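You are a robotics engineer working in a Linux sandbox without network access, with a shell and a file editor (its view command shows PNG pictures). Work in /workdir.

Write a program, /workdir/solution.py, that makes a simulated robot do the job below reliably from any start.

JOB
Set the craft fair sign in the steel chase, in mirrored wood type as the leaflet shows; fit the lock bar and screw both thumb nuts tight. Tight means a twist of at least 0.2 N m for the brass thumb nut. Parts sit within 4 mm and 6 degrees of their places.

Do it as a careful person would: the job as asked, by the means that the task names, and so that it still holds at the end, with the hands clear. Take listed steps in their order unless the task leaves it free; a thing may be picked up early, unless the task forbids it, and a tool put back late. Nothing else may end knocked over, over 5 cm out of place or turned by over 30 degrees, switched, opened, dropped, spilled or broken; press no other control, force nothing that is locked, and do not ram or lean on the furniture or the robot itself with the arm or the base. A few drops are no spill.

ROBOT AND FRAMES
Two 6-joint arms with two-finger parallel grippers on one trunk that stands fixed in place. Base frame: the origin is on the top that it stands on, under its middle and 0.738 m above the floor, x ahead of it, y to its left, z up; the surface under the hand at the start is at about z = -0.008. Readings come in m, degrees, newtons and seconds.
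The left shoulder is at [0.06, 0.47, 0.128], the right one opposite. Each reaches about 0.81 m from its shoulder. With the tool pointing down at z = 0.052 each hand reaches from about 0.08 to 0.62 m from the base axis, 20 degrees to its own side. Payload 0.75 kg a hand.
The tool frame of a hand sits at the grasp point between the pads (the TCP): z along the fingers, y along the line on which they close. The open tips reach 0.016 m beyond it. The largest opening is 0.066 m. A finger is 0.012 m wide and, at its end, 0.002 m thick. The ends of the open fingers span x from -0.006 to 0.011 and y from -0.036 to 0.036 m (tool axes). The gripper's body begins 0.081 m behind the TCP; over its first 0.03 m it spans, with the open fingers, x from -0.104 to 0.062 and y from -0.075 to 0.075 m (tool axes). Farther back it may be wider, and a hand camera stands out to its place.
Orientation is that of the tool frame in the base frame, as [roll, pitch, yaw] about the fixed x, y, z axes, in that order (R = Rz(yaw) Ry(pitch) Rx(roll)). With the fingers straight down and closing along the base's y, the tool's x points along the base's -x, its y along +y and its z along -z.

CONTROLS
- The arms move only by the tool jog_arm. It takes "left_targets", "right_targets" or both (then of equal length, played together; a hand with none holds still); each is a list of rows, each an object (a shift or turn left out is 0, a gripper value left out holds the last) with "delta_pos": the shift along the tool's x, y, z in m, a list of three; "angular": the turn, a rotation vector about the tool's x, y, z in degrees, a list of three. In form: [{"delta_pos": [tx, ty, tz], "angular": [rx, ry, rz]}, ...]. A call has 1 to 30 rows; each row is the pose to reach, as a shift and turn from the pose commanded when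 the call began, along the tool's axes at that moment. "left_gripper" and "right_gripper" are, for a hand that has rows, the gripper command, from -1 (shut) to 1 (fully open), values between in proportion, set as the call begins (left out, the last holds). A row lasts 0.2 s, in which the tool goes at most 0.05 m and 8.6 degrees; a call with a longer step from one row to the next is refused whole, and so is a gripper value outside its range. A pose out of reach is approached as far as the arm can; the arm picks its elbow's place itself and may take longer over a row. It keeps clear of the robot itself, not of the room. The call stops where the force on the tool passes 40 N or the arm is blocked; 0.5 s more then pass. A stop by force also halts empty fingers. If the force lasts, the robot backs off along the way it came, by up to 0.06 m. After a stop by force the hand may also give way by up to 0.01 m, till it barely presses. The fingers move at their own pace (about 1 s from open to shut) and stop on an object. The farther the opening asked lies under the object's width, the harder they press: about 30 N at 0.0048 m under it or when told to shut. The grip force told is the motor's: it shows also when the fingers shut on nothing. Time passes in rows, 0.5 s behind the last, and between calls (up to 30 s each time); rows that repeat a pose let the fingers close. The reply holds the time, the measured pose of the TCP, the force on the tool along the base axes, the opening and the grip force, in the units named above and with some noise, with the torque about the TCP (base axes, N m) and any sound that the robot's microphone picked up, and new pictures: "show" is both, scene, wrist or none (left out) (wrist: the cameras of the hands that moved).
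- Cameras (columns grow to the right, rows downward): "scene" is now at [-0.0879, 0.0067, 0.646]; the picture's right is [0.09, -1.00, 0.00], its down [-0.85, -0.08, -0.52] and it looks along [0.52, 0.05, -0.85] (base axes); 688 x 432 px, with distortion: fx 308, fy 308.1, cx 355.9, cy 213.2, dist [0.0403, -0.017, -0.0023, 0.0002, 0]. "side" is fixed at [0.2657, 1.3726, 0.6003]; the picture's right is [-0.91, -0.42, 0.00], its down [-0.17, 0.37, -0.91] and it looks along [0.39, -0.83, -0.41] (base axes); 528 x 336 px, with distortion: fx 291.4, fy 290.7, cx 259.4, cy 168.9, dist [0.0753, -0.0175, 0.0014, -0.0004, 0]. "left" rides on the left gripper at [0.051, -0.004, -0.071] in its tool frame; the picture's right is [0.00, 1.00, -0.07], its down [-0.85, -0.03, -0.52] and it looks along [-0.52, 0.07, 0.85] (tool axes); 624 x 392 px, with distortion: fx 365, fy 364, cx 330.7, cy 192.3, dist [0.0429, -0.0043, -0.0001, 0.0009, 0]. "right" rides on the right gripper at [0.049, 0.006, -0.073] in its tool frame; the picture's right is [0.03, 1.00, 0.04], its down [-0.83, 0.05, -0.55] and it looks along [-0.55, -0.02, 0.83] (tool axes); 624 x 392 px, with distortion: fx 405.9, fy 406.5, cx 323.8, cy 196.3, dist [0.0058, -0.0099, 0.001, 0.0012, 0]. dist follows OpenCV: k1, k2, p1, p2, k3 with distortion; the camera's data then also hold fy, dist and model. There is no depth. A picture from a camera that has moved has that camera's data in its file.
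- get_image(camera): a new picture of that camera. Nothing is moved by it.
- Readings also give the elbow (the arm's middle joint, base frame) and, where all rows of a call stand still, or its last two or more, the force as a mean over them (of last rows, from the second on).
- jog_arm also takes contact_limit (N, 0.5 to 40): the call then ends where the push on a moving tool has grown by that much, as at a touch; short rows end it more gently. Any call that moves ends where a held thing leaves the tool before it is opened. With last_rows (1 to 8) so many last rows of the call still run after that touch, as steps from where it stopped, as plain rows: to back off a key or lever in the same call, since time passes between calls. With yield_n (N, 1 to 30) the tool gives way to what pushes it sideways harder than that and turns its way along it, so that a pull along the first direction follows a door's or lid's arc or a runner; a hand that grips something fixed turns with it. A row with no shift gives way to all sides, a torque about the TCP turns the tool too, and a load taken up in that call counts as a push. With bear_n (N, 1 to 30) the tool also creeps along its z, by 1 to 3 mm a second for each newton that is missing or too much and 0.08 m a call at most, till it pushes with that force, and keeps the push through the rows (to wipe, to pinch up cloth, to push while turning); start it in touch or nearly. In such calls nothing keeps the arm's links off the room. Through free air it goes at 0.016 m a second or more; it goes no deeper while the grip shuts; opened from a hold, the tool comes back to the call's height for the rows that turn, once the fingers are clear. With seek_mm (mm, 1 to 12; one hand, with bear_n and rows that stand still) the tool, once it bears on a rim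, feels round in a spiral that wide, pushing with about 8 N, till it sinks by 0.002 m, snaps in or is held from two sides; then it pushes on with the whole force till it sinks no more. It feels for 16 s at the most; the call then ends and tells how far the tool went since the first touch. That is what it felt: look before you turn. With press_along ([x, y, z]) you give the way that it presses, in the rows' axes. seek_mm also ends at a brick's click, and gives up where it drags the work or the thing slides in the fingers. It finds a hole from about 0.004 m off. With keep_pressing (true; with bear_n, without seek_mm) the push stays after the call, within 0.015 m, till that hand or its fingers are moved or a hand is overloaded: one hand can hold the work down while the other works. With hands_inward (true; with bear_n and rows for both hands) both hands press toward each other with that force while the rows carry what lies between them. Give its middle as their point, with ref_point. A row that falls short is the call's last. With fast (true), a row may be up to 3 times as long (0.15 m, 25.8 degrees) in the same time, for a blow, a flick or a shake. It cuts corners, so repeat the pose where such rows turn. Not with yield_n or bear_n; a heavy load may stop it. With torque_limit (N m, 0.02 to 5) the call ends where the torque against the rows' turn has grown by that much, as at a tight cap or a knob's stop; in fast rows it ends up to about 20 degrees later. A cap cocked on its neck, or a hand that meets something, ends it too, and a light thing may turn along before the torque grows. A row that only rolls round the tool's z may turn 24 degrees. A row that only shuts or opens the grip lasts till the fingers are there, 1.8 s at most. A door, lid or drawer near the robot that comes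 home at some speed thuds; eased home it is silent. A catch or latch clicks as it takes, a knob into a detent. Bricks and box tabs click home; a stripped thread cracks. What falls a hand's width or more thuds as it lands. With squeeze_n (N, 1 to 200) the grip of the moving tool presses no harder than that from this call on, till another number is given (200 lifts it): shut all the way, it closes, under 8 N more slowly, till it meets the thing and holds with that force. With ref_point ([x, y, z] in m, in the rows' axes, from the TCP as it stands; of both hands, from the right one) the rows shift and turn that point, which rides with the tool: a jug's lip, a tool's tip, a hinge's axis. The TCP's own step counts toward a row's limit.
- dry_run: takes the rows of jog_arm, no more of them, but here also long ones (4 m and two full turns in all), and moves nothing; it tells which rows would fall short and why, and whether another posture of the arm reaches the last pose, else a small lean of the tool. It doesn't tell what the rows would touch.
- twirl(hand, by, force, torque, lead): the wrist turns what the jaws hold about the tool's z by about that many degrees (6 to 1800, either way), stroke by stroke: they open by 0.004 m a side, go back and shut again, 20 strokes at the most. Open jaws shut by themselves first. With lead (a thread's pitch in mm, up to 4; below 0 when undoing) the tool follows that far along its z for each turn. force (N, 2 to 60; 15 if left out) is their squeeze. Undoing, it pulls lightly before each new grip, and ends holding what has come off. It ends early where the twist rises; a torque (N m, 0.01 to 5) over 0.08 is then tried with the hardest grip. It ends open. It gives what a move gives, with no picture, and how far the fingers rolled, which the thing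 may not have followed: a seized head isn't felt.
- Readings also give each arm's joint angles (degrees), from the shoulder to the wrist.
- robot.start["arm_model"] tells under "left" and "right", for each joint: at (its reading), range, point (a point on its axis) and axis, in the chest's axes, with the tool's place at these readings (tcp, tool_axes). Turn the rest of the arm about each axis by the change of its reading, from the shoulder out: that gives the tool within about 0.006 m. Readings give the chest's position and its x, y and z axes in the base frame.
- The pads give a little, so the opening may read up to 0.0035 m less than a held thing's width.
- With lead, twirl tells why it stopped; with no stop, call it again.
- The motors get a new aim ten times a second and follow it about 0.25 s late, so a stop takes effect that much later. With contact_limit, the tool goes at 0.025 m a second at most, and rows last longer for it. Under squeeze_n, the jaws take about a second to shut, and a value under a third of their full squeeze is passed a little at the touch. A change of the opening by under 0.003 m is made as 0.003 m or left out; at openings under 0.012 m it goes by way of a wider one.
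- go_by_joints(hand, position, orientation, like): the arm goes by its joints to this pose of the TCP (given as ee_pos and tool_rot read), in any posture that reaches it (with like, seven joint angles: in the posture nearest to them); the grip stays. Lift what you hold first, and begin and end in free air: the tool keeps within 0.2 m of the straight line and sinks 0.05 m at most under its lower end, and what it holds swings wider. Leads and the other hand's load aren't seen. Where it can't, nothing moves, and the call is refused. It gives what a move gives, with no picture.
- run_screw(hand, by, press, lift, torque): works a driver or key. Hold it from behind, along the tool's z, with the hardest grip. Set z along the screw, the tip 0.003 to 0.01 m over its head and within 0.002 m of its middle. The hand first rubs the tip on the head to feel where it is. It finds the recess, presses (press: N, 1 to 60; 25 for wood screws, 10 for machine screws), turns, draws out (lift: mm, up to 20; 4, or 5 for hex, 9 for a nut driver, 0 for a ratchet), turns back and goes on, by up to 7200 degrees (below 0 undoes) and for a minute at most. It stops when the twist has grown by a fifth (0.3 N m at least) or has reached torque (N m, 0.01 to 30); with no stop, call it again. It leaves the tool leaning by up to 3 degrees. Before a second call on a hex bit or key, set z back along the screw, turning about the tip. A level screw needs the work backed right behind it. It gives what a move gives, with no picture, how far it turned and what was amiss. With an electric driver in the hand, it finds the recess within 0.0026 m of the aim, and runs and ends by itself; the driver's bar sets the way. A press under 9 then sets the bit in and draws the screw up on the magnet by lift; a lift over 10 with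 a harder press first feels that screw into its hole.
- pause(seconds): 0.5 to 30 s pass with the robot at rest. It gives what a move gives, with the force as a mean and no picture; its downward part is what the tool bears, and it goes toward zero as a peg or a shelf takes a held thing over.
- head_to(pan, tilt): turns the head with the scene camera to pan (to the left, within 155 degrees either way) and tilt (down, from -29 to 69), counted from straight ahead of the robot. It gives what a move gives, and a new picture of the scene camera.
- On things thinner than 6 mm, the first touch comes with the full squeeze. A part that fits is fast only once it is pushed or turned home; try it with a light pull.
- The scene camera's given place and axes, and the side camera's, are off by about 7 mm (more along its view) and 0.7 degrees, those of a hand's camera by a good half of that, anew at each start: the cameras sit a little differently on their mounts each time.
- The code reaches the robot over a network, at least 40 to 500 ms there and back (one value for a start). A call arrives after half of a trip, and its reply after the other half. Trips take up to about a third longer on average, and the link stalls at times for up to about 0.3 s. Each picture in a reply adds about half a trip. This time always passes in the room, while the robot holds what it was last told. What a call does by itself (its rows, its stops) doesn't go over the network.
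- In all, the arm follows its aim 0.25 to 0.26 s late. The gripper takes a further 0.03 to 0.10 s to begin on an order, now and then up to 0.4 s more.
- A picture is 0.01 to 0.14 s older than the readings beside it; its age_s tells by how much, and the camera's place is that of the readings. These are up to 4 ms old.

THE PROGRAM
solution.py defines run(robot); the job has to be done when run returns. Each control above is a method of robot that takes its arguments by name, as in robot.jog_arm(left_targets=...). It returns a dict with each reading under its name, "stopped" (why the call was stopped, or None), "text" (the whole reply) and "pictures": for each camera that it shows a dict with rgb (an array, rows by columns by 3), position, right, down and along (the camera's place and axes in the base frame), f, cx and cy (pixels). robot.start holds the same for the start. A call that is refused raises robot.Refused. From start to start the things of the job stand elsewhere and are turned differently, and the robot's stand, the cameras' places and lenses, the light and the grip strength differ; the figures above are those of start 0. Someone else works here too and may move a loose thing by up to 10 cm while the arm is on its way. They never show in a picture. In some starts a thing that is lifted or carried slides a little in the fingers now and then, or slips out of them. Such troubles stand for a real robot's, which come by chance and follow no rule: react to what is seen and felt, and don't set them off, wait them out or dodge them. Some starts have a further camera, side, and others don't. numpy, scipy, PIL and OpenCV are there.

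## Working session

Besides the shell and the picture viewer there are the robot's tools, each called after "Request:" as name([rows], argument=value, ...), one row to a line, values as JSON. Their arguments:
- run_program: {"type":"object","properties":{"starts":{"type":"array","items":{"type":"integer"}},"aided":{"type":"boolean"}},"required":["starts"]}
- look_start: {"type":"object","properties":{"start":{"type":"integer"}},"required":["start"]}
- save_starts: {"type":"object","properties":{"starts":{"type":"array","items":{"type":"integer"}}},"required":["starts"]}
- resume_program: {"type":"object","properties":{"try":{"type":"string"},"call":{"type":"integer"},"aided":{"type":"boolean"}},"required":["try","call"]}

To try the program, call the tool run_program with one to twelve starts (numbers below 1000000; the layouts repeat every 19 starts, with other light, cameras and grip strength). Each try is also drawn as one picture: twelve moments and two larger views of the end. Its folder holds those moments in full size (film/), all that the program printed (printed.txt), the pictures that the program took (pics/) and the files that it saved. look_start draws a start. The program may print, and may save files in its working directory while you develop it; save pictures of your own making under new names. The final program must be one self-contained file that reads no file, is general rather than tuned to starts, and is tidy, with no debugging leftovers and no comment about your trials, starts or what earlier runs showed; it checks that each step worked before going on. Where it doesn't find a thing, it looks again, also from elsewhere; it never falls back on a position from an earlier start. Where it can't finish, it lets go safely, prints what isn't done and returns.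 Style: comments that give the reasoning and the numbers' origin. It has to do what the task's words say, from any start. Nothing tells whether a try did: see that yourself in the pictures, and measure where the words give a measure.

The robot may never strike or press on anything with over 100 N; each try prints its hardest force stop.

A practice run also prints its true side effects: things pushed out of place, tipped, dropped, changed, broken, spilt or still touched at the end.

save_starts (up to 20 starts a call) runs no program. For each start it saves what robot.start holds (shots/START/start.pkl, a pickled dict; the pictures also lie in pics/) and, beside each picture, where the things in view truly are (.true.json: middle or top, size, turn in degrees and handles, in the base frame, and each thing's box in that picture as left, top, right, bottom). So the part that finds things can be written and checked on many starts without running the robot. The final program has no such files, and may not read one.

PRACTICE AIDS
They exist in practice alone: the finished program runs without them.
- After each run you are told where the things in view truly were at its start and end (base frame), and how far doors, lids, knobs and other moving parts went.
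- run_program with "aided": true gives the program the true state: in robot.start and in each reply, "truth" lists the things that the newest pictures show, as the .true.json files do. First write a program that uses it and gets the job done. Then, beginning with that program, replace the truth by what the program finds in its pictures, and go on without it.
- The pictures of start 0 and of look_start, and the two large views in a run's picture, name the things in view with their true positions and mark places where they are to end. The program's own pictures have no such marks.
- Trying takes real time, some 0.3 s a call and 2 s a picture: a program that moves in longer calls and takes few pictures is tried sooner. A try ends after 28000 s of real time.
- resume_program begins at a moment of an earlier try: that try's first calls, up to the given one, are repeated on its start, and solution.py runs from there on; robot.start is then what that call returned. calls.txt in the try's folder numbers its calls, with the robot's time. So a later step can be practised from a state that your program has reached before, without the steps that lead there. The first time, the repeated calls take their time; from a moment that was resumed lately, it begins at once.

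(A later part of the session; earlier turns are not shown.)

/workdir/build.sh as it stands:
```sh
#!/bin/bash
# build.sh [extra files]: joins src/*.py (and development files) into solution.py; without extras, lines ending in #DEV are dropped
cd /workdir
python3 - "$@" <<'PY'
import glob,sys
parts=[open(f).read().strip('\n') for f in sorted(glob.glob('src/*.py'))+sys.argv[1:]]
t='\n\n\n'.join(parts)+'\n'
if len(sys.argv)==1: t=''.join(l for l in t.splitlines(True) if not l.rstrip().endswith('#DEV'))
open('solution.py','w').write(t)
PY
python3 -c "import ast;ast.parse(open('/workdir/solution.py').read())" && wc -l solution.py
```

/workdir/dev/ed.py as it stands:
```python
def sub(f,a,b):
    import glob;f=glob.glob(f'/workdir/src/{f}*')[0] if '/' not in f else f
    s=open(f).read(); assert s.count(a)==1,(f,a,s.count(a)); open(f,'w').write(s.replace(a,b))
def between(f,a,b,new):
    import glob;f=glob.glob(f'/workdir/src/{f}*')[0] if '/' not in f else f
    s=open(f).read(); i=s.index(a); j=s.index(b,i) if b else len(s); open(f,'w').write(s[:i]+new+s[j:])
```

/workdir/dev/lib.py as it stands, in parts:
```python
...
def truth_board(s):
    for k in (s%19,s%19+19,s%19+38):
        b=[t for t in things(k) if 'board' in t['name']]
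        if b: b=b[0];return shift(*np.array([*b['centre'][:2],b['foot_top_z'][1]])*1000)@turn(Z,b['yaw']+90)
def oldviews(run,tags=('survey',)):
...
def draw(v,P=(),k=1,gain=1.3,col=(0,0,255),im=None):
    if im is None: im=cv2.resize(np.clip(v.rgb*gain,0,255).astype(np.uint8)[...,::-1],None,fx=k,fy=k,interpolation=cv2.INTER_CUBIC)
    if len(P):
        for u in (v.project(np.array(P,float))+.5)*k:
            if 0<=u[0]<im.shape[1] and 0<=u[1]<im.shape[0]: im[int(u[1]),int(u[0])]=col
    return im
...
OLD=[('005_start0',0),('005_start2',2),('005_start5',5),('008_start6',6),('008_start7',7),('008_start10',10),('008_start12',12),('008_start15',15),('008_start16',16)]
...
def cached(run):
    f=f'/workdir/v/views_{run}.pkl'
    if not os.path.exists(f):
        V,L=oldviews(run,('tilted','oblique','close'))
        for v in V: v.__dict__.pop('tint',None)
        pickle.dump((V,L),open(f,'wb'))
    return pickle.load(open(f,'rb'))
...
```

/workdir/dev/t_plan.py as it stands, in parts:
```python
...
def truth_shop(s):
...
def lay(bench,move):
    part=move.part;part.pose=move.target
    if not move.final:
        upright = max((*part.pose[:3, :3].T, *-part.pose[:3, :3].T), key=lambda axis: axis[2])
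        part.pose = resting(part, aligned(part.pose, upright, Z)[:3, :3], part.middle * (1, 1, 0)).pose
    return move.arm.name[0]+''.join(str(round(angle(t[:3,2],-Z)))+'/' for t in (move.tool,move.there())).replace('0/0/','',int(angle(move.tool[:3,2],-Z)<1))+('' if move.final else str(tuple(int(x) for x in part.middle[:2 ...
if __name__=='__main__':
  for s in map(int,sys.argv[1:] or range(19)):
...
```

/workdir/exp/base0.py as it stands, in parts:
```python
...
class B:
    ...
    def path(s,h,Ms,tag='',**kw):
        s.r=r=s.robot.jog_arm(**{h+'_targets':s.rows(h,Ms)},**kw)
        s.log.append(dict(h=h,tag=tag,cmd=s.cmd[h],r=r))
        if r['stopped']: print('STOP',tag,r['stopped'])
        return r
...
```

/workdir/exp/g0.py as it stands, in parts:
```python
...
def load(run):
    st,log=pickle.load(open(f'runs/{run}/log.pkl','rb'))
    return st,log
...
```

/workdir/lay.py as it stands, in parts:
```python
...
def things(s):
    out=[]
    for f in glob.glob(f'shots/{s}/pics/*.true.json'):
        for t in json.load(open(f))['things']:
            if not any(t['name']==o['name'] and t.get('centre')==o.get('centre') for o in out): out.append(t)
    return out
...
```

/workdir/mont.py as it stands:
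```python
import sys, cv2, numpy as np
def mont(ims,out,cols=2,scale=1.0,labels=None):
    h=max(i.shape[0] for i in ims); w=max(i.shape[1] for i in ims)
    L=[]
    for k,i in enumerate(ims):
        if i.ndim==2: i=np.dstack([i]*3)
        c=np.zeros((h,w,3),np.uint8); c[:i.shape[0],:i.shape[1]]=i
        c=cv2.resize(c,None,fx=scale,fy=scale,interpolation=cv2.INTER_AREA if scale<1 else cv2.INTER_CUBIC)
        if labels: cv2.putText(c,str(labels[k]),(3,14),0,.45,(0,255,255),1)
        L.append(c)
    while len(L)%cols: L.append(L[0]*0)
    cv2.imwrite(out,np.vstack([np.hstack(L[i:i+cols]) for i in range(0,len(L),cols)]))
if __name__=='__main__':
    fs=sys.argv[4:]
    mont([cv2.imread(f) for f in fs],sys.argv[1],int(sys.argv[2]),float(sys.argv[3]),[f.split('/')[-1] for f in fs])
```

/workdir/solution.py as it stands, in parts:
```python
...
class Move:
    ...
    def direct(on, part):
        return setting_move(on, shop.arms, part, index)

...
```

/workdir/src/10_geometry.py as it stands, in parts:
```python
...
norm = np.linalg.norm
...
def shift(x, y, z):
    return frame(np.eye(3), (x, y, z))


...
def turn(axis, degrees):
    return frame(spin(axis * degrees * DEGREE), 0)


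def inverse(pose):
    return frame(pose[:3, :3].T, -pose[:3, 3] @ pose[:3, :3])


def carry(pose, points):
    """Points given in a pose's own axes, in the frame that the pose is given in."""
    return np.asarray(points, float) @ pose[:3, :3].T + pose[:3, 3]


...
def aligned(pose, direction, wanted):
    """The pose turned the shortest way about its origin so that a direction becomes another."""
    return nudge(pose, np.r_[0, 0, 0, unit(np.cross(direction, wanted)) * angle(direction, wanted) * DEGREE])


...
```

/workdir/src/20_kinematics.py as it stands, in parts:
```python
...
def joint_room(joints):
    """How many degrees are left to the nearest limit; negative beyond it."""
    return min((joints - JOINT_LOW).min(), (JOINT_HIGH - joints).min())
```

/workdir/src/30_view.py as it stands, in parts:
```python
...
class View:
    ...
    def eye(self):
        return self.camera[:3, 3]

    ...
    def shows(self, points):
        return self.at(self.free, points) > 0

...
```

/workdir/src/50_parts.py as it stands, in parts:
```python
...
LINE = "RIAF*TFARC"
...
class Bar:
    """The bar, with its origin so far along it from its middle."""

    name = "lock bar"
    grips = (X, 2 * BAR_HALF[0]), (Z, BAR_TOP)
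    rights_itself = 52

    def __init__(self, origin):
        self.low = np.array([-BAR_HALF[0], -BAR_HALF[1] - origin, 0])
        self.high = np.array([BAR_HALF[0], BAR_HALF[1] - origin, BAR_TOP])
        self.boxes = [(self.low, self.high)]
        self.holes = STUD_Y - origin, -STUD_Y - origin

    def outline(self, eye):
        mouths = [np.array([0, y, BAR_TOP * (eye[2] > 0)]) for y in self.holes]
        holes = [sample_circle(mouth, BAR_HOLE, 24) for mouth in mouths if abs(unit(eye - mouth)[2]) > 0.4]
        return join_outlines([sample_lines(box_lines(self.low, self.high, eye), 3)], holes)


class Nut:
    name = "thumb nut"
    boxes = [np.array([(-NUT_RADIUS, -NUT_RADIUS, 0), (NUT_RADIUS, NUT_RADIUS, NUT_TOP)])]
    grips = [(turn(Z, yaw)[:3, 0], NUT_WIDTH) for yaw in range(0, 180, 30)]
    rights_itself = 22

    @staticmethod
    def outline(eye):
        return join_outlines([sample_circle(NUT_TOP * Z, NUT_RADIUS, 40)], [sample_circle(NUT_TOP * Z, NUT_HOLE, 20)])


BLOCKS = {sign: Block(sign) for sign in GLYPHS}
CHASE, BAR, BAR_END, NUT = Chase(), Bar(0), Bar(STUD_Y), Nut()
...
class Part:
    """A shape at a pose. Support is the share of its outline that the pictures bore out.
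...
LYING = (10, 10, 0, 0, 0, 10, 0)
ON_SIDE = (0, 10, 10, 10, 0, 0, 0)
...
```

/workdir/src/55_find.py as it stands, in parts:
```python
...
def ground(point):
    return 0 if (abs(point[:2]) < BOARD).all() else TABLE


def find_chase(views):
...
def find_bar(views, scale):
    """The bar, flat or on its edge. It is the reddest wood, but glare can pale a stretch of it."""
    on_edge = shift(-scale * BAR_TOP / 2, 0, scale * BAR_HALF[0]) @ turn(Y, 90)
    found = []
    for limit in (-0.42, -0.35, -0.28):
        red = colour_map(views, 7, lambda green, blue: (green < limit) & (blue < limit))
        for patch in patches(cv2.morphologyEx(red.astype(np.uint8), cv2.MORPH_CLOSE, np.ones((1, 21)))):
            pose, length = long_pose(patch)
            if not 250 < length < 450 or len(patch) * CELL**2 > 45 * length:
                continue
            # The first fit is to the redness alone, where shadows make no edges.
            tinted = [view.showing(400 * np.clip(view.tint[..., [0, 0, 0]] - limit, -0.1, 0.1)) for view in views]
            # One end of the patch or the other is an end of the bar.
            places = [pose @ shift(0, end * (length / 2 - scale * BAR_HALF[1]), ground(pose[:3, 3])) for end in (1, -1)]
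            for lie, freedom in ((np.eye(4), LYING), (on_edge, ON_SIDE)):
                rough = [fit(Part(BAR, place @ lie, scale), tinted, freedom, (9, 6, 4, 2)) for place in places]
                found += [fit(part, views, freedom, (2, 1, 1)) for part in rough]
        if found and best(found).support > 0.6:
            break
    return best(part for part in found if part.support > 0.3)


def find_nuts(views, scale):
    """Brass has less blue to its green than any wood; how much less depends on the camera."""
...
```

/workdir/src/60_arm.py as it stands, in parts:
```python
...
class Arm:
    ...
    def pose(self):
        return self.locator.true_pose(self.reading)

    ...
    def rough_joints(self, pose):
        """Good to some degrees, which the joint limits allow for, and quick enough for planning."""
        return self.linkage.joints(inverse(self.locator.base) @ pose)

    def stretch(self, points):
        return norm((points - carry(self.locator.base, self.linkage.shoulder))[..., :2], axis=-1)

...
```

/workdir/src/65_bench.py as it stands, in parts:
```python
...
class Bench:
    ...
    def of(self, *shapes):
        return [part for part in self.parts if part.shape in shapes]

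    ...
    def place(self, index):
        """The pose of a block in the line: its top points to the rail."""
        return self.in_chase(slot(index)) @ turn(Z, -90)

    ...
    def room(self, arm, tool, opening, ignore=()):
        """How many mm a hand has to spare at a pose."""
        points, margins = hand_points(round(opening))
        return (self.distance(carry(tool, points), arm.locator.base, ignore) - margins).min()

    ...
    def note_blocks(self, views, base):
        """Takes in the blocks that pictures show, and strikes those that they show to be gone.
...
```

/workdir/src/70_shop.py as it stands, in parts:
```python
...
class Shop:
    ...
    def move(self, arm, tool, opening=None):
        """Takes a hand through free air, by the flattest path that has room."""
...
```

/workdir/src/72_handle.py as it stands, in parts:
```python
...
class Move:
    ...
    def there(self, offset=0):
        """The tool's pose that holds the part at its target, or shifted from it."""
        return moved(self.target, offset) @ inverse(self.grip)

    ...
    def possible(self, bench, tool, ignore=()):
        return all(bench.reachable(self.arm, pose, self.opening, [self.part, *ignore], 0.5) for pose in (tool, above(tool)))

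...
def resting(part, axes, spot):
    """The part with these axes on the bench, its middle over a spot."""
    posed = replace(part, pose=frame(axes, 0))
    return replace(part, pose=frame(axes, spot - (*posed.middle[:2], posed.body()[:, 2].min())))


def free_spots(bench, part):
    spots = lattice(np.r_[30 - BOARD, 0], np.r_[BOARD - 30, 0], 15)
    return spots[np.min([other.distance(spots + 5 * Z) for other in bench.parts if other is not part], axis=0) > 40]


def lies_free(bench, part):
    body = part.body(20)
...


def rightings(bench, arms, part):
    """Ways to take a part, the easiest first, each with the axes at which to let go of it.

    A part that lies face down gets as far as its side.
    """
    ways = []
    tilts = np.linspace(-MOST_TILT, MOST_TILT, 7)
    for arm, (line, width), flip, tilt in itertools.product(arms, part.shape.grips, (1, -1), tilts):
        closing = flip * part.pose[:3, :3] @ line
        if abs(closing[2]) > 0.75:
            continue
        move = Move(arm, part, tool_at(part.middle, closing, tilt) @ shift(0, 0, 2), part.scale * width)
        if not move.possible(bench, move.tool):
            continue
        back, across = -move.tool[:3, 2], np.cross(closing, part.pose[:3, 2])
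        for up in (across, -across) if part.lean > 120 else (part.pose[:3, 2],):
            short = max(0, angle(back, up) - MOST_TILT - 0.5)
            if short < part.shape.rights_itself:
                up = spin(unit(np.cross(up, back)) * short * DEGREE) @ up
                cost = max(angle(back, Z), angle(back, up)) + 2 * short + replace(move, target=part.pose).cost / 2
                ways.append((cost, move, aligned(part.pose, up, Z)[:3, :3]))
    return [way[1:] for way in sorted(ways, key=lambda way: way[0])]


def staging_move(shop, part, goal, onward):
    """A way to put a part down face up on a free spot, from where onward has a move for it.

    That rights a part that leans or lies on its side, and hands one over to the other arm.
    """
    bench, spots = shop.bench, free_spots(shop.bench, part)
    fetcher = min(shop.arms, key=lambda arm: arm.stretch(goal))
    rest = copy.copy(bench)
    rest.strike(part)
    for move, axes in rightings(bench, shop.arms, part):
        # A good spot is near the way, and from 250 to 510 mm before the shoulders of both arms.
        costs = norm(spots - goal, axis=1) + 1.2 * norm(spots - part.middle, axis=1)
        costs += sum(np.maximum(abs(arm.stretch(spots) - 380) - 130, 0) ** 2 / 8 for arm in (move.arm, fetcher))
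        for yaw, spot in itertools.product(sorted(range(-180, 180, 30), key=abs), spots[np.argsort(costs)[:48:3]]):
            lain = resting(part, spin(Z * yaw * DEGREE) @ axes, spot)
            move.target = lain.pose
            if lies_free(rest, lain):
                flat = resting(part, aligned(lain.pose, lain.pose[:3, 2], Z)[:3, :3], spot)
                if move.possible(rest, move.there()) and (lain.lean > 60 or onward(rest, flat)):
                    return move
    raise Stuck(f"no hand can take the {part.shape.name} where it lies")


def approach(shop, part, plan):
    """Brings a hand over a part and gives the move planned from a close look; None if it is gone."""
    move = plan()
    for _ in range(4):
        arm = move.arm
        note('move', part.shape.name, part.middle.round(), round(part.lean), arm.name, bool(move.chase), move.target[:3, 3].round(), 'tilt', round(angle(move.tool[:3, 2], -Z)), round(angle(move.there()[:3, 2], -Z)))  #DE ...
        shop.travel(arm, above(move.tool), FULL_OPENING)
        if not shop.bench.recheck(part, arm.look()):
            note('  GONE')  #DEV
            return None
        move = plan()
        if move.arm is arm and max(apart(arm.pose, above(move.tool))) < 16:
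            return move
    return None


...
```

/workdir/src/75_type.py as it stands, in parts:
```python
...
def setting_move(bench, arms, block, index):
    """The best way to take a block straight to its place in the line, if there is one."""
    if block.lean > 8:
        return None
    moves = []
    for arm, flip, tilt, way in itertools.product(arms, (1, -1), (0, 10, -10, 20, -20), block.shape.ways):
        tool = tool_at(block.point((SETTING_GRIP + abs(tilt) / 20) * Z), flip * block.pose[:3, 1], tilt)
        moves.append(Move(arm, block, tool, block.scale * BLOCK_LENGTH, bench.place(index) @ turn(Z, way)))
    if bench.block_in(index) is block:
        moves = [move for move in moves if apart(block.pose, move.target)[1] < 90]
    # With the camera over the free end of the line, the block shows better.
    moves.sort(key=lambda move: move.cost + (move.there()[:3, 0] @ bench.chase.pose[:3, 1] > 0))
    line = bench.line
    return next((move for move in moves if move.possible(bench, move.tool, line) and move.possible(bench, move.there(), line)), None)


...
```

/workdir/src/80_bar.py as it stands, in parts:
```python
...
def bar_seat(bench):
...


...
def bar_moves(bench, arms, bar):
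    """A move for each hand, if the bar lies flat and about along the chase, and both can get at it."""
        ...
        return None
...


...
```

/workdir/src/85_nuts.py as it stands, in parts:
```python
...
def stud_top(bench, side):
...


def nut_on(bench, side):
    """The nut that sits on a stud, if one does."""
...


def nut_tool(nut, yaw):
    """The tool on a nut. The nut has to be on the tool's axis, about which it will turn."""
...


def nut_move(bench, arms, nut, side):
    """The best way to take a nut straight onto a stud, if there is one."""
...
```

```bash
cd /workdir && python3 - <<'E'
exec(open('dev/ed.py').read())
f='/workdir/dev/t_plan.py'
s=open(f).read().replace('move.final','move.chase');open(f,'w').write(s)
between(f,"if __name__",None,'''def plan(shop,part,goal,direct):
    o='';b=shop.bench
    for k in range(4):
        try: m=direct(b,part) or staging_move(shop,part,goal,direct)
        except Stuck: return o+'STUCK%s'%carry(inverse(shop.base),part.middle).round()
        if isinstance(m,list): return o+' '.join(lay(b,x) for x in m)
        o+=lay(b,m)
        if m.chase: return o
    return o+'LOOP'
if __name__=='__main__':
  for s in map(int,sys.argv[1:] or range(19)):
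    shop=truth_shop(s);b=shop.bench;out=[];t0=time.time()
    for i,sign in enumerate(LINE):
        line=b.line
        blk=min([x for x in b.of(BLOCKS[sign]) if x not in line],key=lambda x:norm(x.middle-b.place(i)[:3,3]),default=None)
        if not blk: out.append(sign+':?');continue
        out.append(sign+':'+plan(shop,blk,b.place(i)[:3,3],lambda on,p:setting_move(on,shop.arms,p,i)));blk.pose=b.place(i)
    bar=b.of(BAR)[0];out.append('bar:'+plan(shop,bar,bar_seat(b).middle,lambda on,p:bar_moves(on,shop.arms,p)));bar.pose=bar_seat(b).pose
    for side in (1,-1):
        top=stud_top(b,side);nut=min([n for n in b.of(NUT) if n is not nut_on(b,-side)],key=lambda n:norm(n.middle-top)-norm(n.middle-stud_top(b,-side)),default=None)
        if not nut: out.append('nut:?');continue
        out.append('nut:'+plan(shop,nut,top,lambda on,p:nut_move(on,shop.arms,p,side)))
        arm=min(shop.arms,key=lambda a:a.stretch(top));t=nut_tool(nut,0)@shift(0,0,7);j=arm.rough_joints(t);j[5]=0
        out.append('%s%d/%d/%.1f'%(arm.name[0],arm.stretch(top),joint_room(j),min(b.room(arm,t@turn(Z,a),36,[nut]) for a in range(0,360,30))))
    print(s,' '.join(out),'%.0fs'%(time.time()-t0))
''')
E
python3 dev/t_plan.py 2>&1 | tail -30
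```

```text
0 R:r(36,-74)l(-39,135)STUCK[307. 215.  15.] I:l(-40,116)STUCK[305. 195.  15.] A:l(-40,95)STUCK[303. 175.  15.] F:l(-41,71)STUCK[301. 150.  15.] *:r20/20/(-42,45)STUCK[299. 125.  15.] T:l(-43,18)STUCK[297.  98.  15.] F:r10/10/(-44,-2)STUCK[295.  77.  15.] A:r(-45,-26)STUCK[293.  53.  15.] R:r(-45,-53)STUCK[290.  25.  15.] C:l(-46,-79)STUCK[288.   0.  15.] bar:l r nut:l l299/32/3.8 nut:r r461/38/3.8 1s
1 R:l(-36,107)STUCK[313. 190.  14.] I:l(-37,87)STUCK[313. 171.  14.] A:l(-37,67)STUCK[312. 151.  14.] F:l(-37,43)STUCK[312. 126.  14.] *:r20/20/(-38,17)STUCK[312. 101.  14.] T:l(-38,-8)STUCK[311.  75.  14.] F:r10/10/(-39,-29)STUCK[311.  53.  14.] A:r(-39,-53)STUCK[310.  29.  14.] R:r(-40,-80)STUCK[310.   2.  14.] C:r(-40,-105)STUCK[309. -23.  14.] bar:l r nut:l l320/32/3.7 nut:l(-125,-88)r r451/39/3.7 1s
2 R:l(-42,96)STUCK[313. 159.  22.] I:l1/32/(-81,281)l(-40,76)STUCK[314. 139.  22.] A:r20/20/(-39,55)STUCK[316. 118.  22.] F:l(-37,31)STUCK[317.  93.  22.] *:r10/10/(-35,4)STUCK[319.  67.  22.] T:l(-33,-22)STUCK[321.  40.  22.] F:r(-32,-44)STUCK[323.  18.  22.] A:r(-30,-68)STUCK[324.  -7.  22.] R:r(-28,-96)STUCK[326. -35.  22.] C:l10/10/(-26,-122)STUCK[328. -60.  22.] bar:l r nut:l13/13/(51,29)l l340/35/4.1 nut:r13/13/(51,-148)r r428/42/4.1 2s
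3 R:l(-39,111)STUCK[299. 207.  21.] I:l(-39,91)STUCK[299. 187.  21.] A:r(36,-103)l(-39,70)STUCK[299. 166.  21.] F:l(-39,45)STUCK[299. 142.  21.] *:r20/20/(-39,19)STUCK[299. 116.  21.] T:r10/10/(-39,-7)STUCK[299.  88.  21.] F:l(-39,-29)STUCK[299.  67.  21.] A:l(-39,-54)STUCK[299.  42.  21.] R:r(-39,-81)STUCK[299.  14.  21.] C:r(-39,-107)STUCK[299. -11.  21.] bar:l r nut:l l297/33/4.0 nut:l13/13/(-125,-118)r r455/39/4.0 1s
4 R:l(-39,110)STUCK[323. 179.  14.] I:l(-39,90)STUCK[323. 159.  14.] A:r(36,-74)l10/10/(-39,69)STUCK[323. 138.  14.] F:l(-39,45)STUCK[322. 114.  14.] *:r20/20/(-39,18)STUCK[322.  87.  14.] T:l(-39,-8)STUCK[321.  60.  14.] F:r(-39,-30)STUCK[321.  38.  14.] A:l(-39,-54)STUCK[320.  14.  14.] R:r(-39,-82)STUCK[320. -14.  14.] C:r(-39,-108)STUCK[320. -40.  14.] bar:l r nut:l l334/33/4.0 nut:l13/13/(-125,-74)r r440/41/4.0 2s
5 R:r(-63,-134)STUCK[310. -31.  23.] I:l(-63,-114)STUCK[312. -11.  23.] A:r(-62,-92)STUCK[313.  11.  23.] F:r(-62,-66)STUCK[315.  37.  23.] *:r10/10/(-61,-39)STUCK[317.  64.  23.] T:l(-61,-11)STUCK[319.  92.  23.] F:l(-61,11)STUCK[321. 115.  23.] A:r(-140,-237)l20/20/(-60,37)STUCK[322. 141.  23.] R:l(-60,66)STUCK[324. 169.  23.] C:l(-59,93)STUCK[326. 196.  23.] bar:l r nut:r r471/37/4.5 nut:l l371/38/4.5 1s
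6 R:r(-140,-222)l20/20/(-18,105)STUCK[339. 206.  22.] I:l13/13/(-81,237)l(-19,85)STUCK[338. 186.  22.] A:l(-21,64)STUCK[337. 165.  22.] F:l(-23,40)STUCK[336. 140.  22.] *:r20/20/(-26,14)STUCK[334. 114.  22.] T:l(-28,-12)STUCK[333.  87.  22.] F:l(-30,-34)STUCK[332.  65.  22.] A:r10/10/(-32,-59)STUCK[331.  41.  22.] R:STUCK[ 163. -202.   12.] C:r(-37,-112)STUCK[328. -13.  22.] bar:l r nut:l l328/35/4.0 nut:r r467/37/4.0 2s
7 R:r(36,-29)l(-39,110)STUCK[303. 147.  17.] I:l(-39,90)STUCK[303. 127.  17.] A:r20/20/(-39,69)STUCK[302. 106.  17.] F:l13/17/(36,29)l(-39,44)STUCK[301.  81.  17.] *:l(-39,18)STUCK[300.  55.  17.] T:l(-39,-9)STUCK[299.  27.  17.] F:l(-39,-31)STUCK[298.   5.  17.] A:r(-39,-56)STUCK[298. -20.  17.] R:r(-39,-84)STUCK[297. -48.  17.] C:l10/10/(-39,-110)STUCK[296. -74.  17.] bar:l r nut:l l344/35/4.1 nut:r r398/39/4.1 1s
8 R:r(-110,-237)l20/20/(-45,121)STUCK[312. 212.  19.] I:l(-42,100)STUCK[315. 192.  19.] A:l(-38,78)STUCK[319. 170.  19.] F:l(-34,53)STUCK[323. 145.  19.] *:r(-125,-237)l20/20/(-30,26)STUCK[328. 118.  19.] T:l(-25,-1)STUCK[333.  90.  19.] F:r10/10/(-22,-24)STUCK[337.  67.  19.] A:r10/10/(-18,-49)STUCK[342.  42.  19.] R:r(-13,-78)STUCK[347.  14.  19.] C:l(-9,-104)STUCK[351. -13.  19.] bar:l r nut:l l297/33/4.5 nut:r13/13/(66,-207)r r479/35/4.5 3s
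9 R:r(-140,-207)l20/20/(-39,109)STUCK[322. 160.  20.] I:l(-39,89)STUCK[321. 140.  20.] A:r20/20/(-39,68)STUCK[320. 120.  20.] F:l(-39,44)STUCK[319.  95.  20.] *:l(-39,18)STUCK[317.  69.  20.] T:l(-39,-8)STUCK[316.  42.  20.] F:r(-39,-30)STUCK[315.  21.  20.] A:r(-39,-55)STUCK[314.  -4.  20.] R:r(-39,-82)STUCK[312. -31.  20.] C:l10/10/(-39,-107)STUCK[311. -57.  20.] bar:l r nut:l l348/35/3.9 nut:r r421/41/3.9 1s
10 R:r(-140,-148)l(-30,132)STUCK[337. 291.  19.] I:l(-31,112)STUCK[335. 270.  19.] A:l(-33,90)STUCK[334. 248.  19.] F:l(-35,64)STUCK[332. 222.  19.] *:r11/39/(-140,-207)l(-37,37)STUCK[330. 195.  19.] T:r(-140,-162)l(-39,8)STUCK[328. 167.  19.] F:l(-40,-14)STUCK[326. 144.  19.] A:r20/20/(-42,-39)STUCK[325. 118.  19.] R:r20/20/(-44,-68)STUCK[323.  89.  19.] C:l(-125,133)l(-46,-95)STUCK[321.  62.  19.] bar:l0/38/(-140,-118)r0/38/(-140,-192)l0/38/(-140,-118)r0/38/(-140,-192)LOOP nut:l l278/32/4.5 nut:r13/13/(-140,-162)l l515/28/4.5 2s
11 R:r(51,-44)l10/10/(-38,111)STUCK[344. 149.  18.] I:l(-38,90)STUCK[342. 129.  18.] A:l(-38,69)STUCK[340. 108.  18.] F:l(-38,44)STUCK[337.  84.  18.] *:r10/10/(-38,18)STUCK[334.  57.  18.] T:l(-38,-9)STUCK[332.  30.  18.] F:r(-38,-31)STUCK[329.   8.  18.] A:r(-38,-56)STUCK[327. -17.  18.] R:r(-38,-84)STUCK[324. -45.  18.] C:l10/10/(-38,-110)STUCK[321. -71.  18.] bar:l r nut:l l370/37/4.1 nut:r13/13/(51,-133)r r414/40/4.1 3s
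12 R:r(51,-74)l10/10/(-24,87)STUCK[331. 138.  21.] I:? A:l(-25,46)STUCK[329.  98.  21.] F:l(-26,22)STUCK[328.  73.  21.] *:r10/10/(-26,-3)STUCK[326.  47.  21.] T:l(-26,-30)STUCK[325.  20.  21.] F:r(-27,-52)STUCK[324.  -1.  21.] A:STUCK[ 146. -143.   12.] R:r(-28,-104)STUCK[321. -53.  21.] C:l10/10/(-28,-130)STUCK[320. -79.  21.] bar:l r nut:l l370/37/4.0 nut:r(51,-133)r r407/40/4.0 1s
13 R:r(22,-88)l(-53,133)STUCK[293. 229.  20.] I:l(-53,113)STUCK[292. 208.  20.] A:l(-54,91)STUCK[292. 187.  20.] F:l(-54,66)STUCK[291. 161.  20.] *:l(-55,39)STUCK[291. 134.  20.] T:l(-55,11)STUCK[290. 106.  20.] F:r10/10/(-55,-11)STUCK[290.  83.  20.] A:r(-56,-37)STUCK[290.  58.  20.] R:r(-56,-65)STUCK[289.  29.  20.] C:r(-57,-92)STUCK[289.   3.  20.] bar:l r nut:l l275/32/4.4 nut:l r461/38/4.4 1s
14 R:l(-31,115)STUCK[315. 317.  21.] I:l(-30,95)STUCK[316. 297.  21.] A:l(-29,73)STUCK[318. 276.  21.] F:l(-27,48)STUCK[321. 250.  21.] *:r(-95,-222)l(-26,21)STUCK[323. 223.  21.] T:l(-24,-6)STUCK[325. 196.  21.] F:r(-140,-237)l(-23,-28)STUCK[327. 173.  21.] A:r(-95,-222)l(-22,-54)STUCK[329. 148.  21.] R:r(-95,-222)l(-20,-82)STUCK[332. 120.  21.] C:r(-95,-222)l(-19,-109)STUCK[334.  93.  21.] bar:l r nut:l l242/27/4.3 nut:l l502/31/4.3 1s
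15 R:r(-140,-222)l(-39,110)STUCK[330. 310.  22.] I:l18/13/(-66,325)l(-39,90)STUCK[330. 290.  22.] A:l(-39,69)STUCK[330. 269.  22.] F:l(-39,44)STUCK[331. 244.  22.] *:r(-125,-222)l(-39,18)STUCK[331. 218.  22.] T:l(-39,-8)STUCK[332. 190.  22.] F:r(-140,-222)l(-39,-30)STUCK[332. 169.  22.] A:l(-39,-55)STUCK[332. 144.  22.] R:STUCK[ 283. -256.   12.] C:r20/20/(-39,-109)STUCK[333.  90.  22.] bar:l r nut:l l262/30/4.1 nut:l l499/31/4.1 1s
16 R:l(-21,106)STUCK[336. 252.  23.] I:l(-22,87)STUCK[334. 232.  23.] A:l(-23,67)STUCK[332. 212.  23.] F:l(-24,43)STUCK[330. 188.  23.] *:r(-95,-222)l(-25,17)STUCK[328. 163.  23.] T:r(-95,-222)l(-27,-8)STUCK[326. 136.  23.] F:r20/20/(-28,-29)STUCK[324. 115.  23.] A:r20/20/(-29,-53)STUCK[322.  91.  23.] R:STUCK[154. -65.  13.] C:l10/10/(-32,-105)STUCK[317.  39.  23.] bar:l r10/10/ nut:l l301/33/3.7 nut:r13/13/(36,-207)r r510/29/3.7 1s
17 R:l(-7,117)STUCK[363. 191.  15.] I:l(-7,96)STUCK[362. 170.  15.] A:l(-8,74)STUCK[361. 149.  15.] F:l(-8,48)STUCK[360. 123.  15.] *:r20/20/(-9,21)STUCK[359.  95.  15.] T:l(-9,-7)STUCK[358.  67.  15.] F:r10/10/(-9,-30)STUCK[358.  44.  15.] A:r(-10,-56)STUCK[357.  18.  15.] R:r(-10,-84)STUCK[356. -11.  15.] C:r(-11,-111)STUCK[355. -38.  15.] bar:l r nut:l l352/35/4.5 nut:r13/13/(66,-192)r r458/38/4.5 1s
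18 R:l(-39,116)STUCK[319. 198.  19.] I:l(-39,95)STUCK[320. 177.  19.] A:r(66,-133)l20/20/(-39,73)STUCK[321. 155.  19.] F:l(-39,47)STUCK[322. 129.  19.] *:r20/20/(-39,19)STUCK[324. 102.  19.] T:r10/10/(-39,-8)STUCK[325.  73.  19.] F:l(-39,-31)STUCK[326.  50.  19.] A:r(-39,-57)STUCK[328.  24.  19.] R:r(-39,-86)STUCK[329.  -5.  19.] C:l(-39,-113)STUCK[331. -31.  19.] bar:l r nut:l l313/33/4.6 nut:l(-140,-74)r r450/40/4.6 2s
```

```bash
cd /workdir && python3 - <<'E'
exec(open('dev/ed.py').read())
sub('75','bench.place(index) @ turn(Z, way)))','bench.place(index) @ turn(Z, way), bench.chase))')
E
cat dev/t_find.py; cat > dev/t_hard.py <<'E'
exec(open('/workdir/dev/t_plan.py').read().split("if __name__")[0])
def seen_shop(run,s):
    f=f'v/parts_{s}.pkl';shop=truth_shop(s);b=shop.bench
    if not os.path.exists(f):
        V,L=cached(run);V=[v for v in V if getattr(v,'ok',True)]
        ch=find_chase([v for v in V if v.tag=='survey']);b.parts=list(filter(None,[ch,find_bar([v for v in V if v.tag=='survey'],ch.scale),*find_nuts(V,ch.scale)]));b.note_blocks(V,shop.base)
        pickle.dump([(getattr(p.shape,'sign',p.shape.name),p.pose,p.scale,p.support) for p in b.parts],open(f,'wb'))
    b.parts=[Part({'chase':CHASE,'lock bar':BAR,'thumb nut':NUT,**BLOCKS}[k],*r) for k,*r in pickle.load(open(f,'rb'))]
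    return shop
if __name__=='__main__':
  for run,s in OLD[1:]:
    shop=seen_shop(run,s);b=shop.bench
    for p in list(b.parts):
        if p.lean>8:
            print(s,p.shape.name,p.middle,carry(inverse(shop.base),p.middle),'x',p.pose[:3,0],'y',p.pose[:3,1],'z',p.pose[:3,2],len(rightings(b,shop.arms,p)),end=' ')
            if p.shape is BAR: print(plan(shop,p,bar_seat(b).middle,lambda on,p:bar_moves(on,shop.arms,p)))
            else: i=LINE.rindex(p.shape.sign);print(plan(shop,p,b.place(i)[:3,3],lambda on,p:setting_move(on,shop.arms,p,i)))
E
python3 dev/t_hard.py
```

```text
exec(open('/workdir/dev/lib.py').read())
def survey_views(run):
    R=records(run);out=[];L={}
    for h in SIDES:
        V=[View(decode(r)['pictures'][h],rpose(r,h),1000*r[h+'_width']) for _,_,r in R[1:] if isinstance(r,dict) and h in r['pictures'] and not r['snap'][0]]
        L[h]=Locator(Linkage(SIDES[h]));assert L[h].calibrate(V);out+=V
    return out,L
if __name__=='__main__':
  for run,s in [x for x in OLD+[('011_start4',4)] if len(sys.argv)<2 or str(x[1]) in sys.argv[1:]]:
    NOTES=False
    V,L=cached(run) if run<'009' else survey_views(run);V=[v for v in V if getattr(v,'tag','survey')=='survey'];t0=time.time()
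    NOTES=True
    b=Bench();ch=find_chase(V);b.parts=[ch,find_bar(V,ch.scale),*find_nuts(V,ch.scale)];b.note_blocks(V,L['left'].base)
    T=tparts(s);out=[]
    for p in b.blocks:
        t=min(T,key=lambda t:norm(t[1]-p.middle));d=norm(t[1]-p.middle)
        if d>4 or abs(p.lean-t[3])>3 or p.unread: out.append(f'{p.shape.sign} {p.middle.round()} lean {p.lean:.0f} z {p.pose[:3,2]} sup {p.support:.2f} ~ {t[0]} d {d:.1f} tilt {t[3]}')
    print('==',run,''.join(sorted(p.shape.sign for p in b.blocks)),'%.0fs'%(time.time()-t0),*out,sep='\n    ' if out else ' ')
    blocks_in.cache_clear()
2 letter I [-180.91  274.45    3.08] [174.09 336.45  14.08] x [ 0.02  1.   -0.01] y [-0.84  0.01 -0.54] z [-0.54  0.02  0.84] 3 l13/38/(-81,281)l
6 letter R [-207.   -297.01    0.86] [ 164.5  -203.06   11.86] x [-0. -0. -1.] y [-0.15 -0.99  0.  ] z [-0.99  0.15  0.  ] 6 r38/38/(-125,-237)r
6 letter C [   2.98 -396.43   11.04] [ 377.81 -295.09   22.04] x [-0.74 -0.68 -0.  ] y [-0.68  0.74 -0.  ] z [ 0.  0. -1.] 8 r38/39/(-22,-251)r38/38/(-22,-237)r
7 letter F [-183.86 -100.72    6.37] [151.74 -59.24  12.37] x [ 0. -1.  0.] y [0.92 0.   0.4 ] z [-0.4   0.    0.92] 15 l13/11/(36,29)l
10 lock bar [-191.47   -3.1    -1.03] [175.53 154.9    5.97] x [-0.  0. -1.] y [-0.  1.  0.] z [ 1.  0. -0.] 11 l0/38/(-140,0)l0/38/(-125,0)l0/38/(-125,0)l0/38/(-125,0)LOOP
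10 flower [ -39.82 -441.93    7.87] [ 327.18 -283.93   14.87] x [0.96 0.28 0.  ] y [-0.2   0.69  0.69] z [ 0.19 -0.66  0.72] 9 r13/31/(-140,-237)l
12 letter A [-199.99 -199.53    1.72] [ 146.17 -142.43   11.72] x [0.   0.01 1.  ] y [-0.14  0.99 -0.01] z [-0.99 -0.14  0.  ] 6 r38/39/(-110,-237)r
15 letter I [-182.28  397.64    5.45] [181.81 594.4   16.45] x [ 0.47 -0.84  0.25] y [0.74 0.54 0.4 ] z [-0.48 -0.    0.88] 6 l19/12/(-66,325)l
15 letter R [ -94.34 -454.3     1.34] [ 284.6  -255.87   12.34] x [-0.  0. -1.] y [ 0.97 -0.24 -0.  ] z [-0.24 -0.97 -0.  ] 0 STUCK[ 285. -256.   12.]
16 letter R [-193.13 -214.64    0.64] [152.5  -63.77  12.64] x [-0.01  0.   -1.  ] y [-0.13 -0.99 -0.  ] z [-0.99  0.13  0.01] 2 l13/38/(66,103)l
```

```bash
cd /workdir && python3 - <<'E'
exec(open('dev/ed.py').read())
sub('55','''            for lie, freedom in ((np.eye(4), LYING), (on_edge, ON_SIDE)):''','''            # A bar that has tipped off the board has its top turned away from it.
            away = turn(Z, 180 * (pose[:3, 0] @ pose[:3, 3] < 0))
            for lie, freedom in ((np.eye(4), LYING), (away @ on_edge, ON_SIDE)):''')
sub('72','''    else:
        upright = max((*part.pose[:3, :3].T, *-part.pose[:3, :3].T), key=lambda axis: axis[2])
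        part.pose = resting(part, aligned(part.pose, upright, Z)[:3, :3], part.middle * (1, 1, 0)).pose
''','''    else:
        part.pose = toppled(part).pose
''')
sub('72','''def free_spots(''','''def toppled(part):
    """The part as it will lie on the board when it is let go."""
    axes = part.pose[:3, :3].T
    up = axes[2] if part.lean < part.shape.rights_itself else max((*axes, *-axes), key=lambda axis: axis[2])
    return resting(part, aligned(part.pose, up, Z)[:3, :3], part.middle * (1, 1, 0))


def free_spots(''')
sub('72','''            if lies_free(rest, lain):
                flat = resting(part, aligned(lain.pose, lain.pose[:3, 2], Z)[:3, :3], spot)
                if move.possible(rest, move.there()) and (lain.lean > 60 or onward(rest, flat)):
                    return move
''','''            if lies_free(rest, lain) and move.possible(rest, move.there()) and (lain.lean > 60 or onward(rest, toppled(lain))):
                return move
''')
between('/workdir/dev/t_plan.py','        upright =','    return move.arm','        part.pose=toppled(part).pose\n')
from lay import things
for s in range(19):
    print(s,[(t['name'],t['centre'],t.get('size'),t.get('foot_top_z')) for t in things(s) if not any(k in t['name'] for k in('block','chase','bar','nut','leaflet'))and 'board' not in t['name']],[t['centre'][1] for t in things(s) if 'board' in t['name']])
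E
rm v/parts_10.pkl; python3 dev/t_hard.py | grep -a "^10"; python3 - <<'E'
exec(open('/workdir/dev/lib.py').read())
V,L=cached('008_start15');p=np.array([-94.,-454,1])
W=[v for v in V if v.shows(p[None])[0]]
mont([draw(v) for v in W[:4]],'v/a.png',2,.8,[v.tag+str(v.eye.round()) for v in W[:4]])
E
```

```text
0 [] [0.077]
1 [('purple t-shirt', [0.318, -0.481, 0.023], None, None)] []
2 [] [0.062]
3 [('purple t-shirt', [0.308, -0.468, 0.031], None, None)] [0.096]
4 [] [0.068]
5 [('purple t-shirt', [0.324, -0.474, 0.031], None, None)] []
6 [] [0.101]
7 [] [0.035]
8 [] [0.092]
9 [] [0.049]
10 [('purple t-shirt', [0.341, -0.406, 0.028], None, None)] [0.158]
11 [('purple t-shirt', [0.282, -0.527, 0.028], None, None)] [0.035]
12 [('purple t-shirt', [0.308, -0.513, 0.03], None, None)] [0.05]
13 [] [0.095]
14 [('purple t-shirt', [0.34, -0.361, 0.03], None, None)] [0.203]
15 [('purple t-shirt', [0.352, -0.365, 0.031], None, None)] [0.2]
16 [('purple t-shirt', [0.31, -0.419, 0.032], None, None)] [0.144]
17 [] [0.074]
18 [] [0.084]
10 lock bar [-191.46   -3.07   -1.03] [175.54 154.93   5.97] x [-0.  0. -1.] y [ 0. -1. -0.] z [-1. -0.  0.] 11 l0/38/(-140,0)l r
10 flower [ -39.82 -441.93    7.87] [ 327.18 -283.93   14.87] x [0.96 0.28 0.  ] y [-0.2   0.69  0.69] z [ 0.19 -0.66  0.72] 9 r13/31/(-140,-237)l
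```

View /workdir/v/a.png

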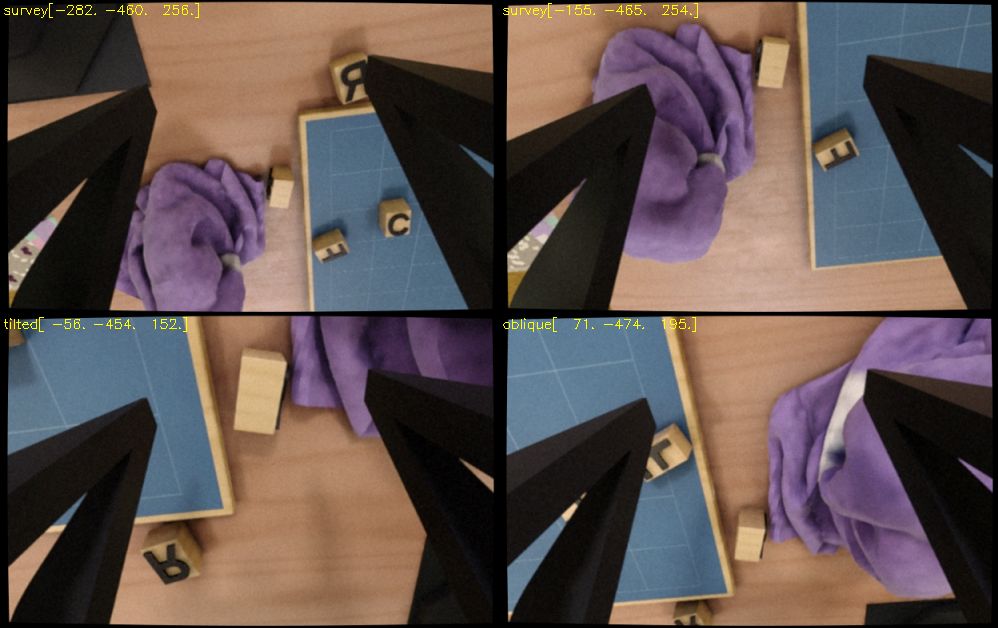

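```bash
cd /workdir && python3 - <<'E'
exec(open('dev/ed.py').read())
sub('72','''    A part that lies face down gets as far as its side.
''','''    A part that lies face down gets as far as its side. One that is hemmed in beside the board may
    have to be lifted onto the board as it lies.
''')
sub('72','''        back, across = -move.tool''','''        if part.lean > 60 and ground(part.middle) < 0:
            ways.append((1000 + abs(tilt), move, part.pose[:3, :3]))
        back, across = -move.tool''')
E
python3 dev/t_hard.py | grep -a "^15"; python3 dev/t_plan.py | grep -a -E "STUCK|LOOP" | cut -c1-20; ./build.sh dev/rec.py
```

```text
15 letter I [-182.28  397.64    5.45] [181.81 594.4   16.45] x [ 0.47 -0.84  0.25] y [0.74 0.54 0.4 ] z [-0.48 -0.    0.88] 6 l19/12/(-66,325)l
15 letter R [ -94.34 -454.3     1.34] [ 284.6  -255.87   12.34] x [-0.  0. -1.] y [ 0.97 -0.24 -0.  ] z [-0.24 -0.97 -0.  ] 6 r(-140,-222)r25/39/(-140,-311)l10/10/
6 R:r(-140,-222)l20/
12 R:r(51,-74)l10/10
15 R:r(-140,-222)l I
16 R:l I:l A:l F:l *
2443 solution.py
```

Request:
run_program(starts=[4,0], aided=true)

```text
start 4: the program ran to its end; ended at 313 s after 129 calls; force stops 0; side effects: none; picture: runs/018_start4/film.png
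truly, at the start (base frame, m): steel type chase middle [0.317, 0.069, 0.018], turned -91.0 degrees; letter r block middle [0.304, 0.354, 0.014], turned -48.0 degrees; letter i block middle [0.23, 0.475, 0.014], turned -144.0 degrees; letter a block middle [0.302, -0.167, 0.014], turned -71.0 degrees; letter f block middle [0.397, 0.376, 0.014], turned -174.0 degrees; flower block middle [0.399, -0.156, 0.014], turned -19.0 degrees; letter t block middle [0.236, 0.283, 0.014], turned -80.0 degrees; letter f block middle [0.28, -0.258, 0.014], turned 0.0 degrees; letter a block middle [0.297, 0.47, 0.014], turned -75.0 degrees; letter r block middle [0.377, -0.255, 0.014], turned 78.0 degrees; letter c block middle [0.325, -0.322, 0.014], turned 92.0 degrees; lock bar middle [0.218, -0.019, 0.008], turned -91.0 degrees; brass thumb nut middle [0.501, 0.189, 0.01], turned 70.0 degrees; brass thumb nut middle [0.46, 0.021, 0.01], turned 100.0 degrees; blue work board middle [0.361, 0.068, -0.003], turned -91.0 degrees; typesetting leaflet middle [0.66, 0.023, 0.123], turned -92.0 degrees
truly, at the end (base frame, m): steel type chase middle [0.317, 0.069, 0.018], turned -91.0 degrees; letter r block middle [0.323, 0.179, 0.023], turned -91.0 degrees; letter i block middle [0.398, 0.156, 0.014], turned 85.0 degrees; letter a block middle [0.397, 0.186, 0.014], turned 87.0 degrees; letter f block middle [0.397, 0.376, 0.014], turned -174.0 degrees; flower block middle [0.399, -0.156, 0.014], turned -19.0 degrees; letter t block middle [0.236, 0.283, 0.014], turned -80.0 degrees; letter f block middle [0.28, -0.258, 0.014], turned 0.0 degrees; letter a block middle [0.297, 0.47, 0.014], turned -75.0 degrees; letter r block middle [0.377, -0.255, 0.014], turned 78.0 degrees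; letter c block middle [0.325, -0.322, 0.014], turned 92.0 degrees; lock bar middle [0.218, -0.019, 0.008], turned -91.0 degrees; brass thumb nut middle [0.501, 0.189, 0.01], turned 70.0 degrees; brass thumb nut middle [0.46, 0.021, 0.01], turned 100.0 degrees; purple t-shirt middle [0.324, -0.495, 0.023], its own corners (two of the hem, then the upper outer ends) [[0.237, -0.502, -0.008], [0.311, -0.49, -0.008], [0.369, -0.595, -0.008], [0.266, -0.419, -0.008]], the middle of its top edge [0.411, -0.523, -0.008], 21% lying open; yellow round brick middle [0.274, 0.423, -0.186], turned 89.0 degrees
Not done: no hand can take the letter A where it lies. 8 of 10 blocks are not set, the lock bar is not on, and 2 of 2 thumb nuts are not tight.

start 0: the program ran to its end; ended at 360 s after 135 calls; force stops 0; side effects: none; picture: runs/018_start0/film.png
truly, at the start (base frame, m): steel type chase middle [0.293, 0.107, 0.019], turned -95.0 degrees; letter r block middle [0.242, -0.282, 0.014], turned -111.0 degrees; letter i block middle [0.227, 0.447, 0.014], turned 150.0 degrees; letter a block middle [0.252, 0.325, 0.014], turned 113.0 degrees; letter f block middle [0.289, 0.483, 0.014], turned -124.0 degrees; flower block middle [0.127, -0.255, 0.002], turned -179.0 degrees; letter t block middle [0.463, 0.319, 0.014], turned -149.0 degrees; letter f block middle [0.302, -0.243, 0.014], turned 4.0 degrees; letter a block middle [0.29, -0.303, 0.014], turned 163.0 degrees; letter r block middle [0.157, -0.16, 0.014], turned 175.0 degrees; letter c block middle [0.285, 0.404, 0.014], turned 121.0 degrees; lock bar middle [0.205, 0.084, 0.009], turned 88.0 degrees; brass thumb nut middle [0.452, 0.265, 0.011], turned -48.0 degrees; brass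 thumb nut middle [0.44, -0.063, 0.011], turned 66.0 degrees; blue work board middle [0.339, 0.077, -0.002], turned -93.0 degrees; typesetting leaflet middle [0.652, 0.093, 0.124], turned -93.0 degrees
truly, at the end (base frame, m): steel type chase middle [0.293, 0.107, 0.019], turned -95.0 degrees; letter r block middle [0.242, -0.282, 0.014], turned -111.0 degrees; letter i block middle [0.385, 0.204, 0.014], turned -95.0 degrees; letter a block middle [0.383, 0.181, 0.014], turned -95.0 degrees; letter f block middle [0.301, 0.148, 0.024], turned -95.0 degrees; flower block middle [0.127, -0.255, 0.002], turned -179.0 degrees; letter t block middle [0.463, 0.319, 0.014], turned -149.0 degrees; letter f block middle [0.302, -0.243, 0.014], turned 4.0 degrees; letter a block middle [0.29, -0.303, 0.014], turned 163.0 degrees; letter r block middle [0.307, 0.214, 0.024], turned -95.0 degrees; letter c block middle [0.285, 0.404, 0.014], turned 121.0 degrees; lock bar middle [0.205, 0.084, 0.009], turned 88.0 degrees; brass thumb nut middle [0.452, 0.265, 0.011], turned -48.0 degrees; brass thumb nut middle [0.44, -0.063, 0.011], turned 66.0 degrees; purple t-shirt middle [0.282, -0.485, 0.024], its own corners (two of the hem, then the upper outer ends) [[0.194, -0.489, -0.007], [0.269, -0.479, -0.007], [0.323, -0.587, -0.007], [0.227, -0.407, -0.007]], the middle of its top edge [0.368, -0.516, -0.007], 21% lying open; blue work board middle [0.34, 0.077, -0.002], turned -93.0 degrees
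Not done: no hand can take the letter A where it lies. 7 of 10 blocks are not set, the lock bar is not on, and 2 of 2 thumb nuts are not tight.
```

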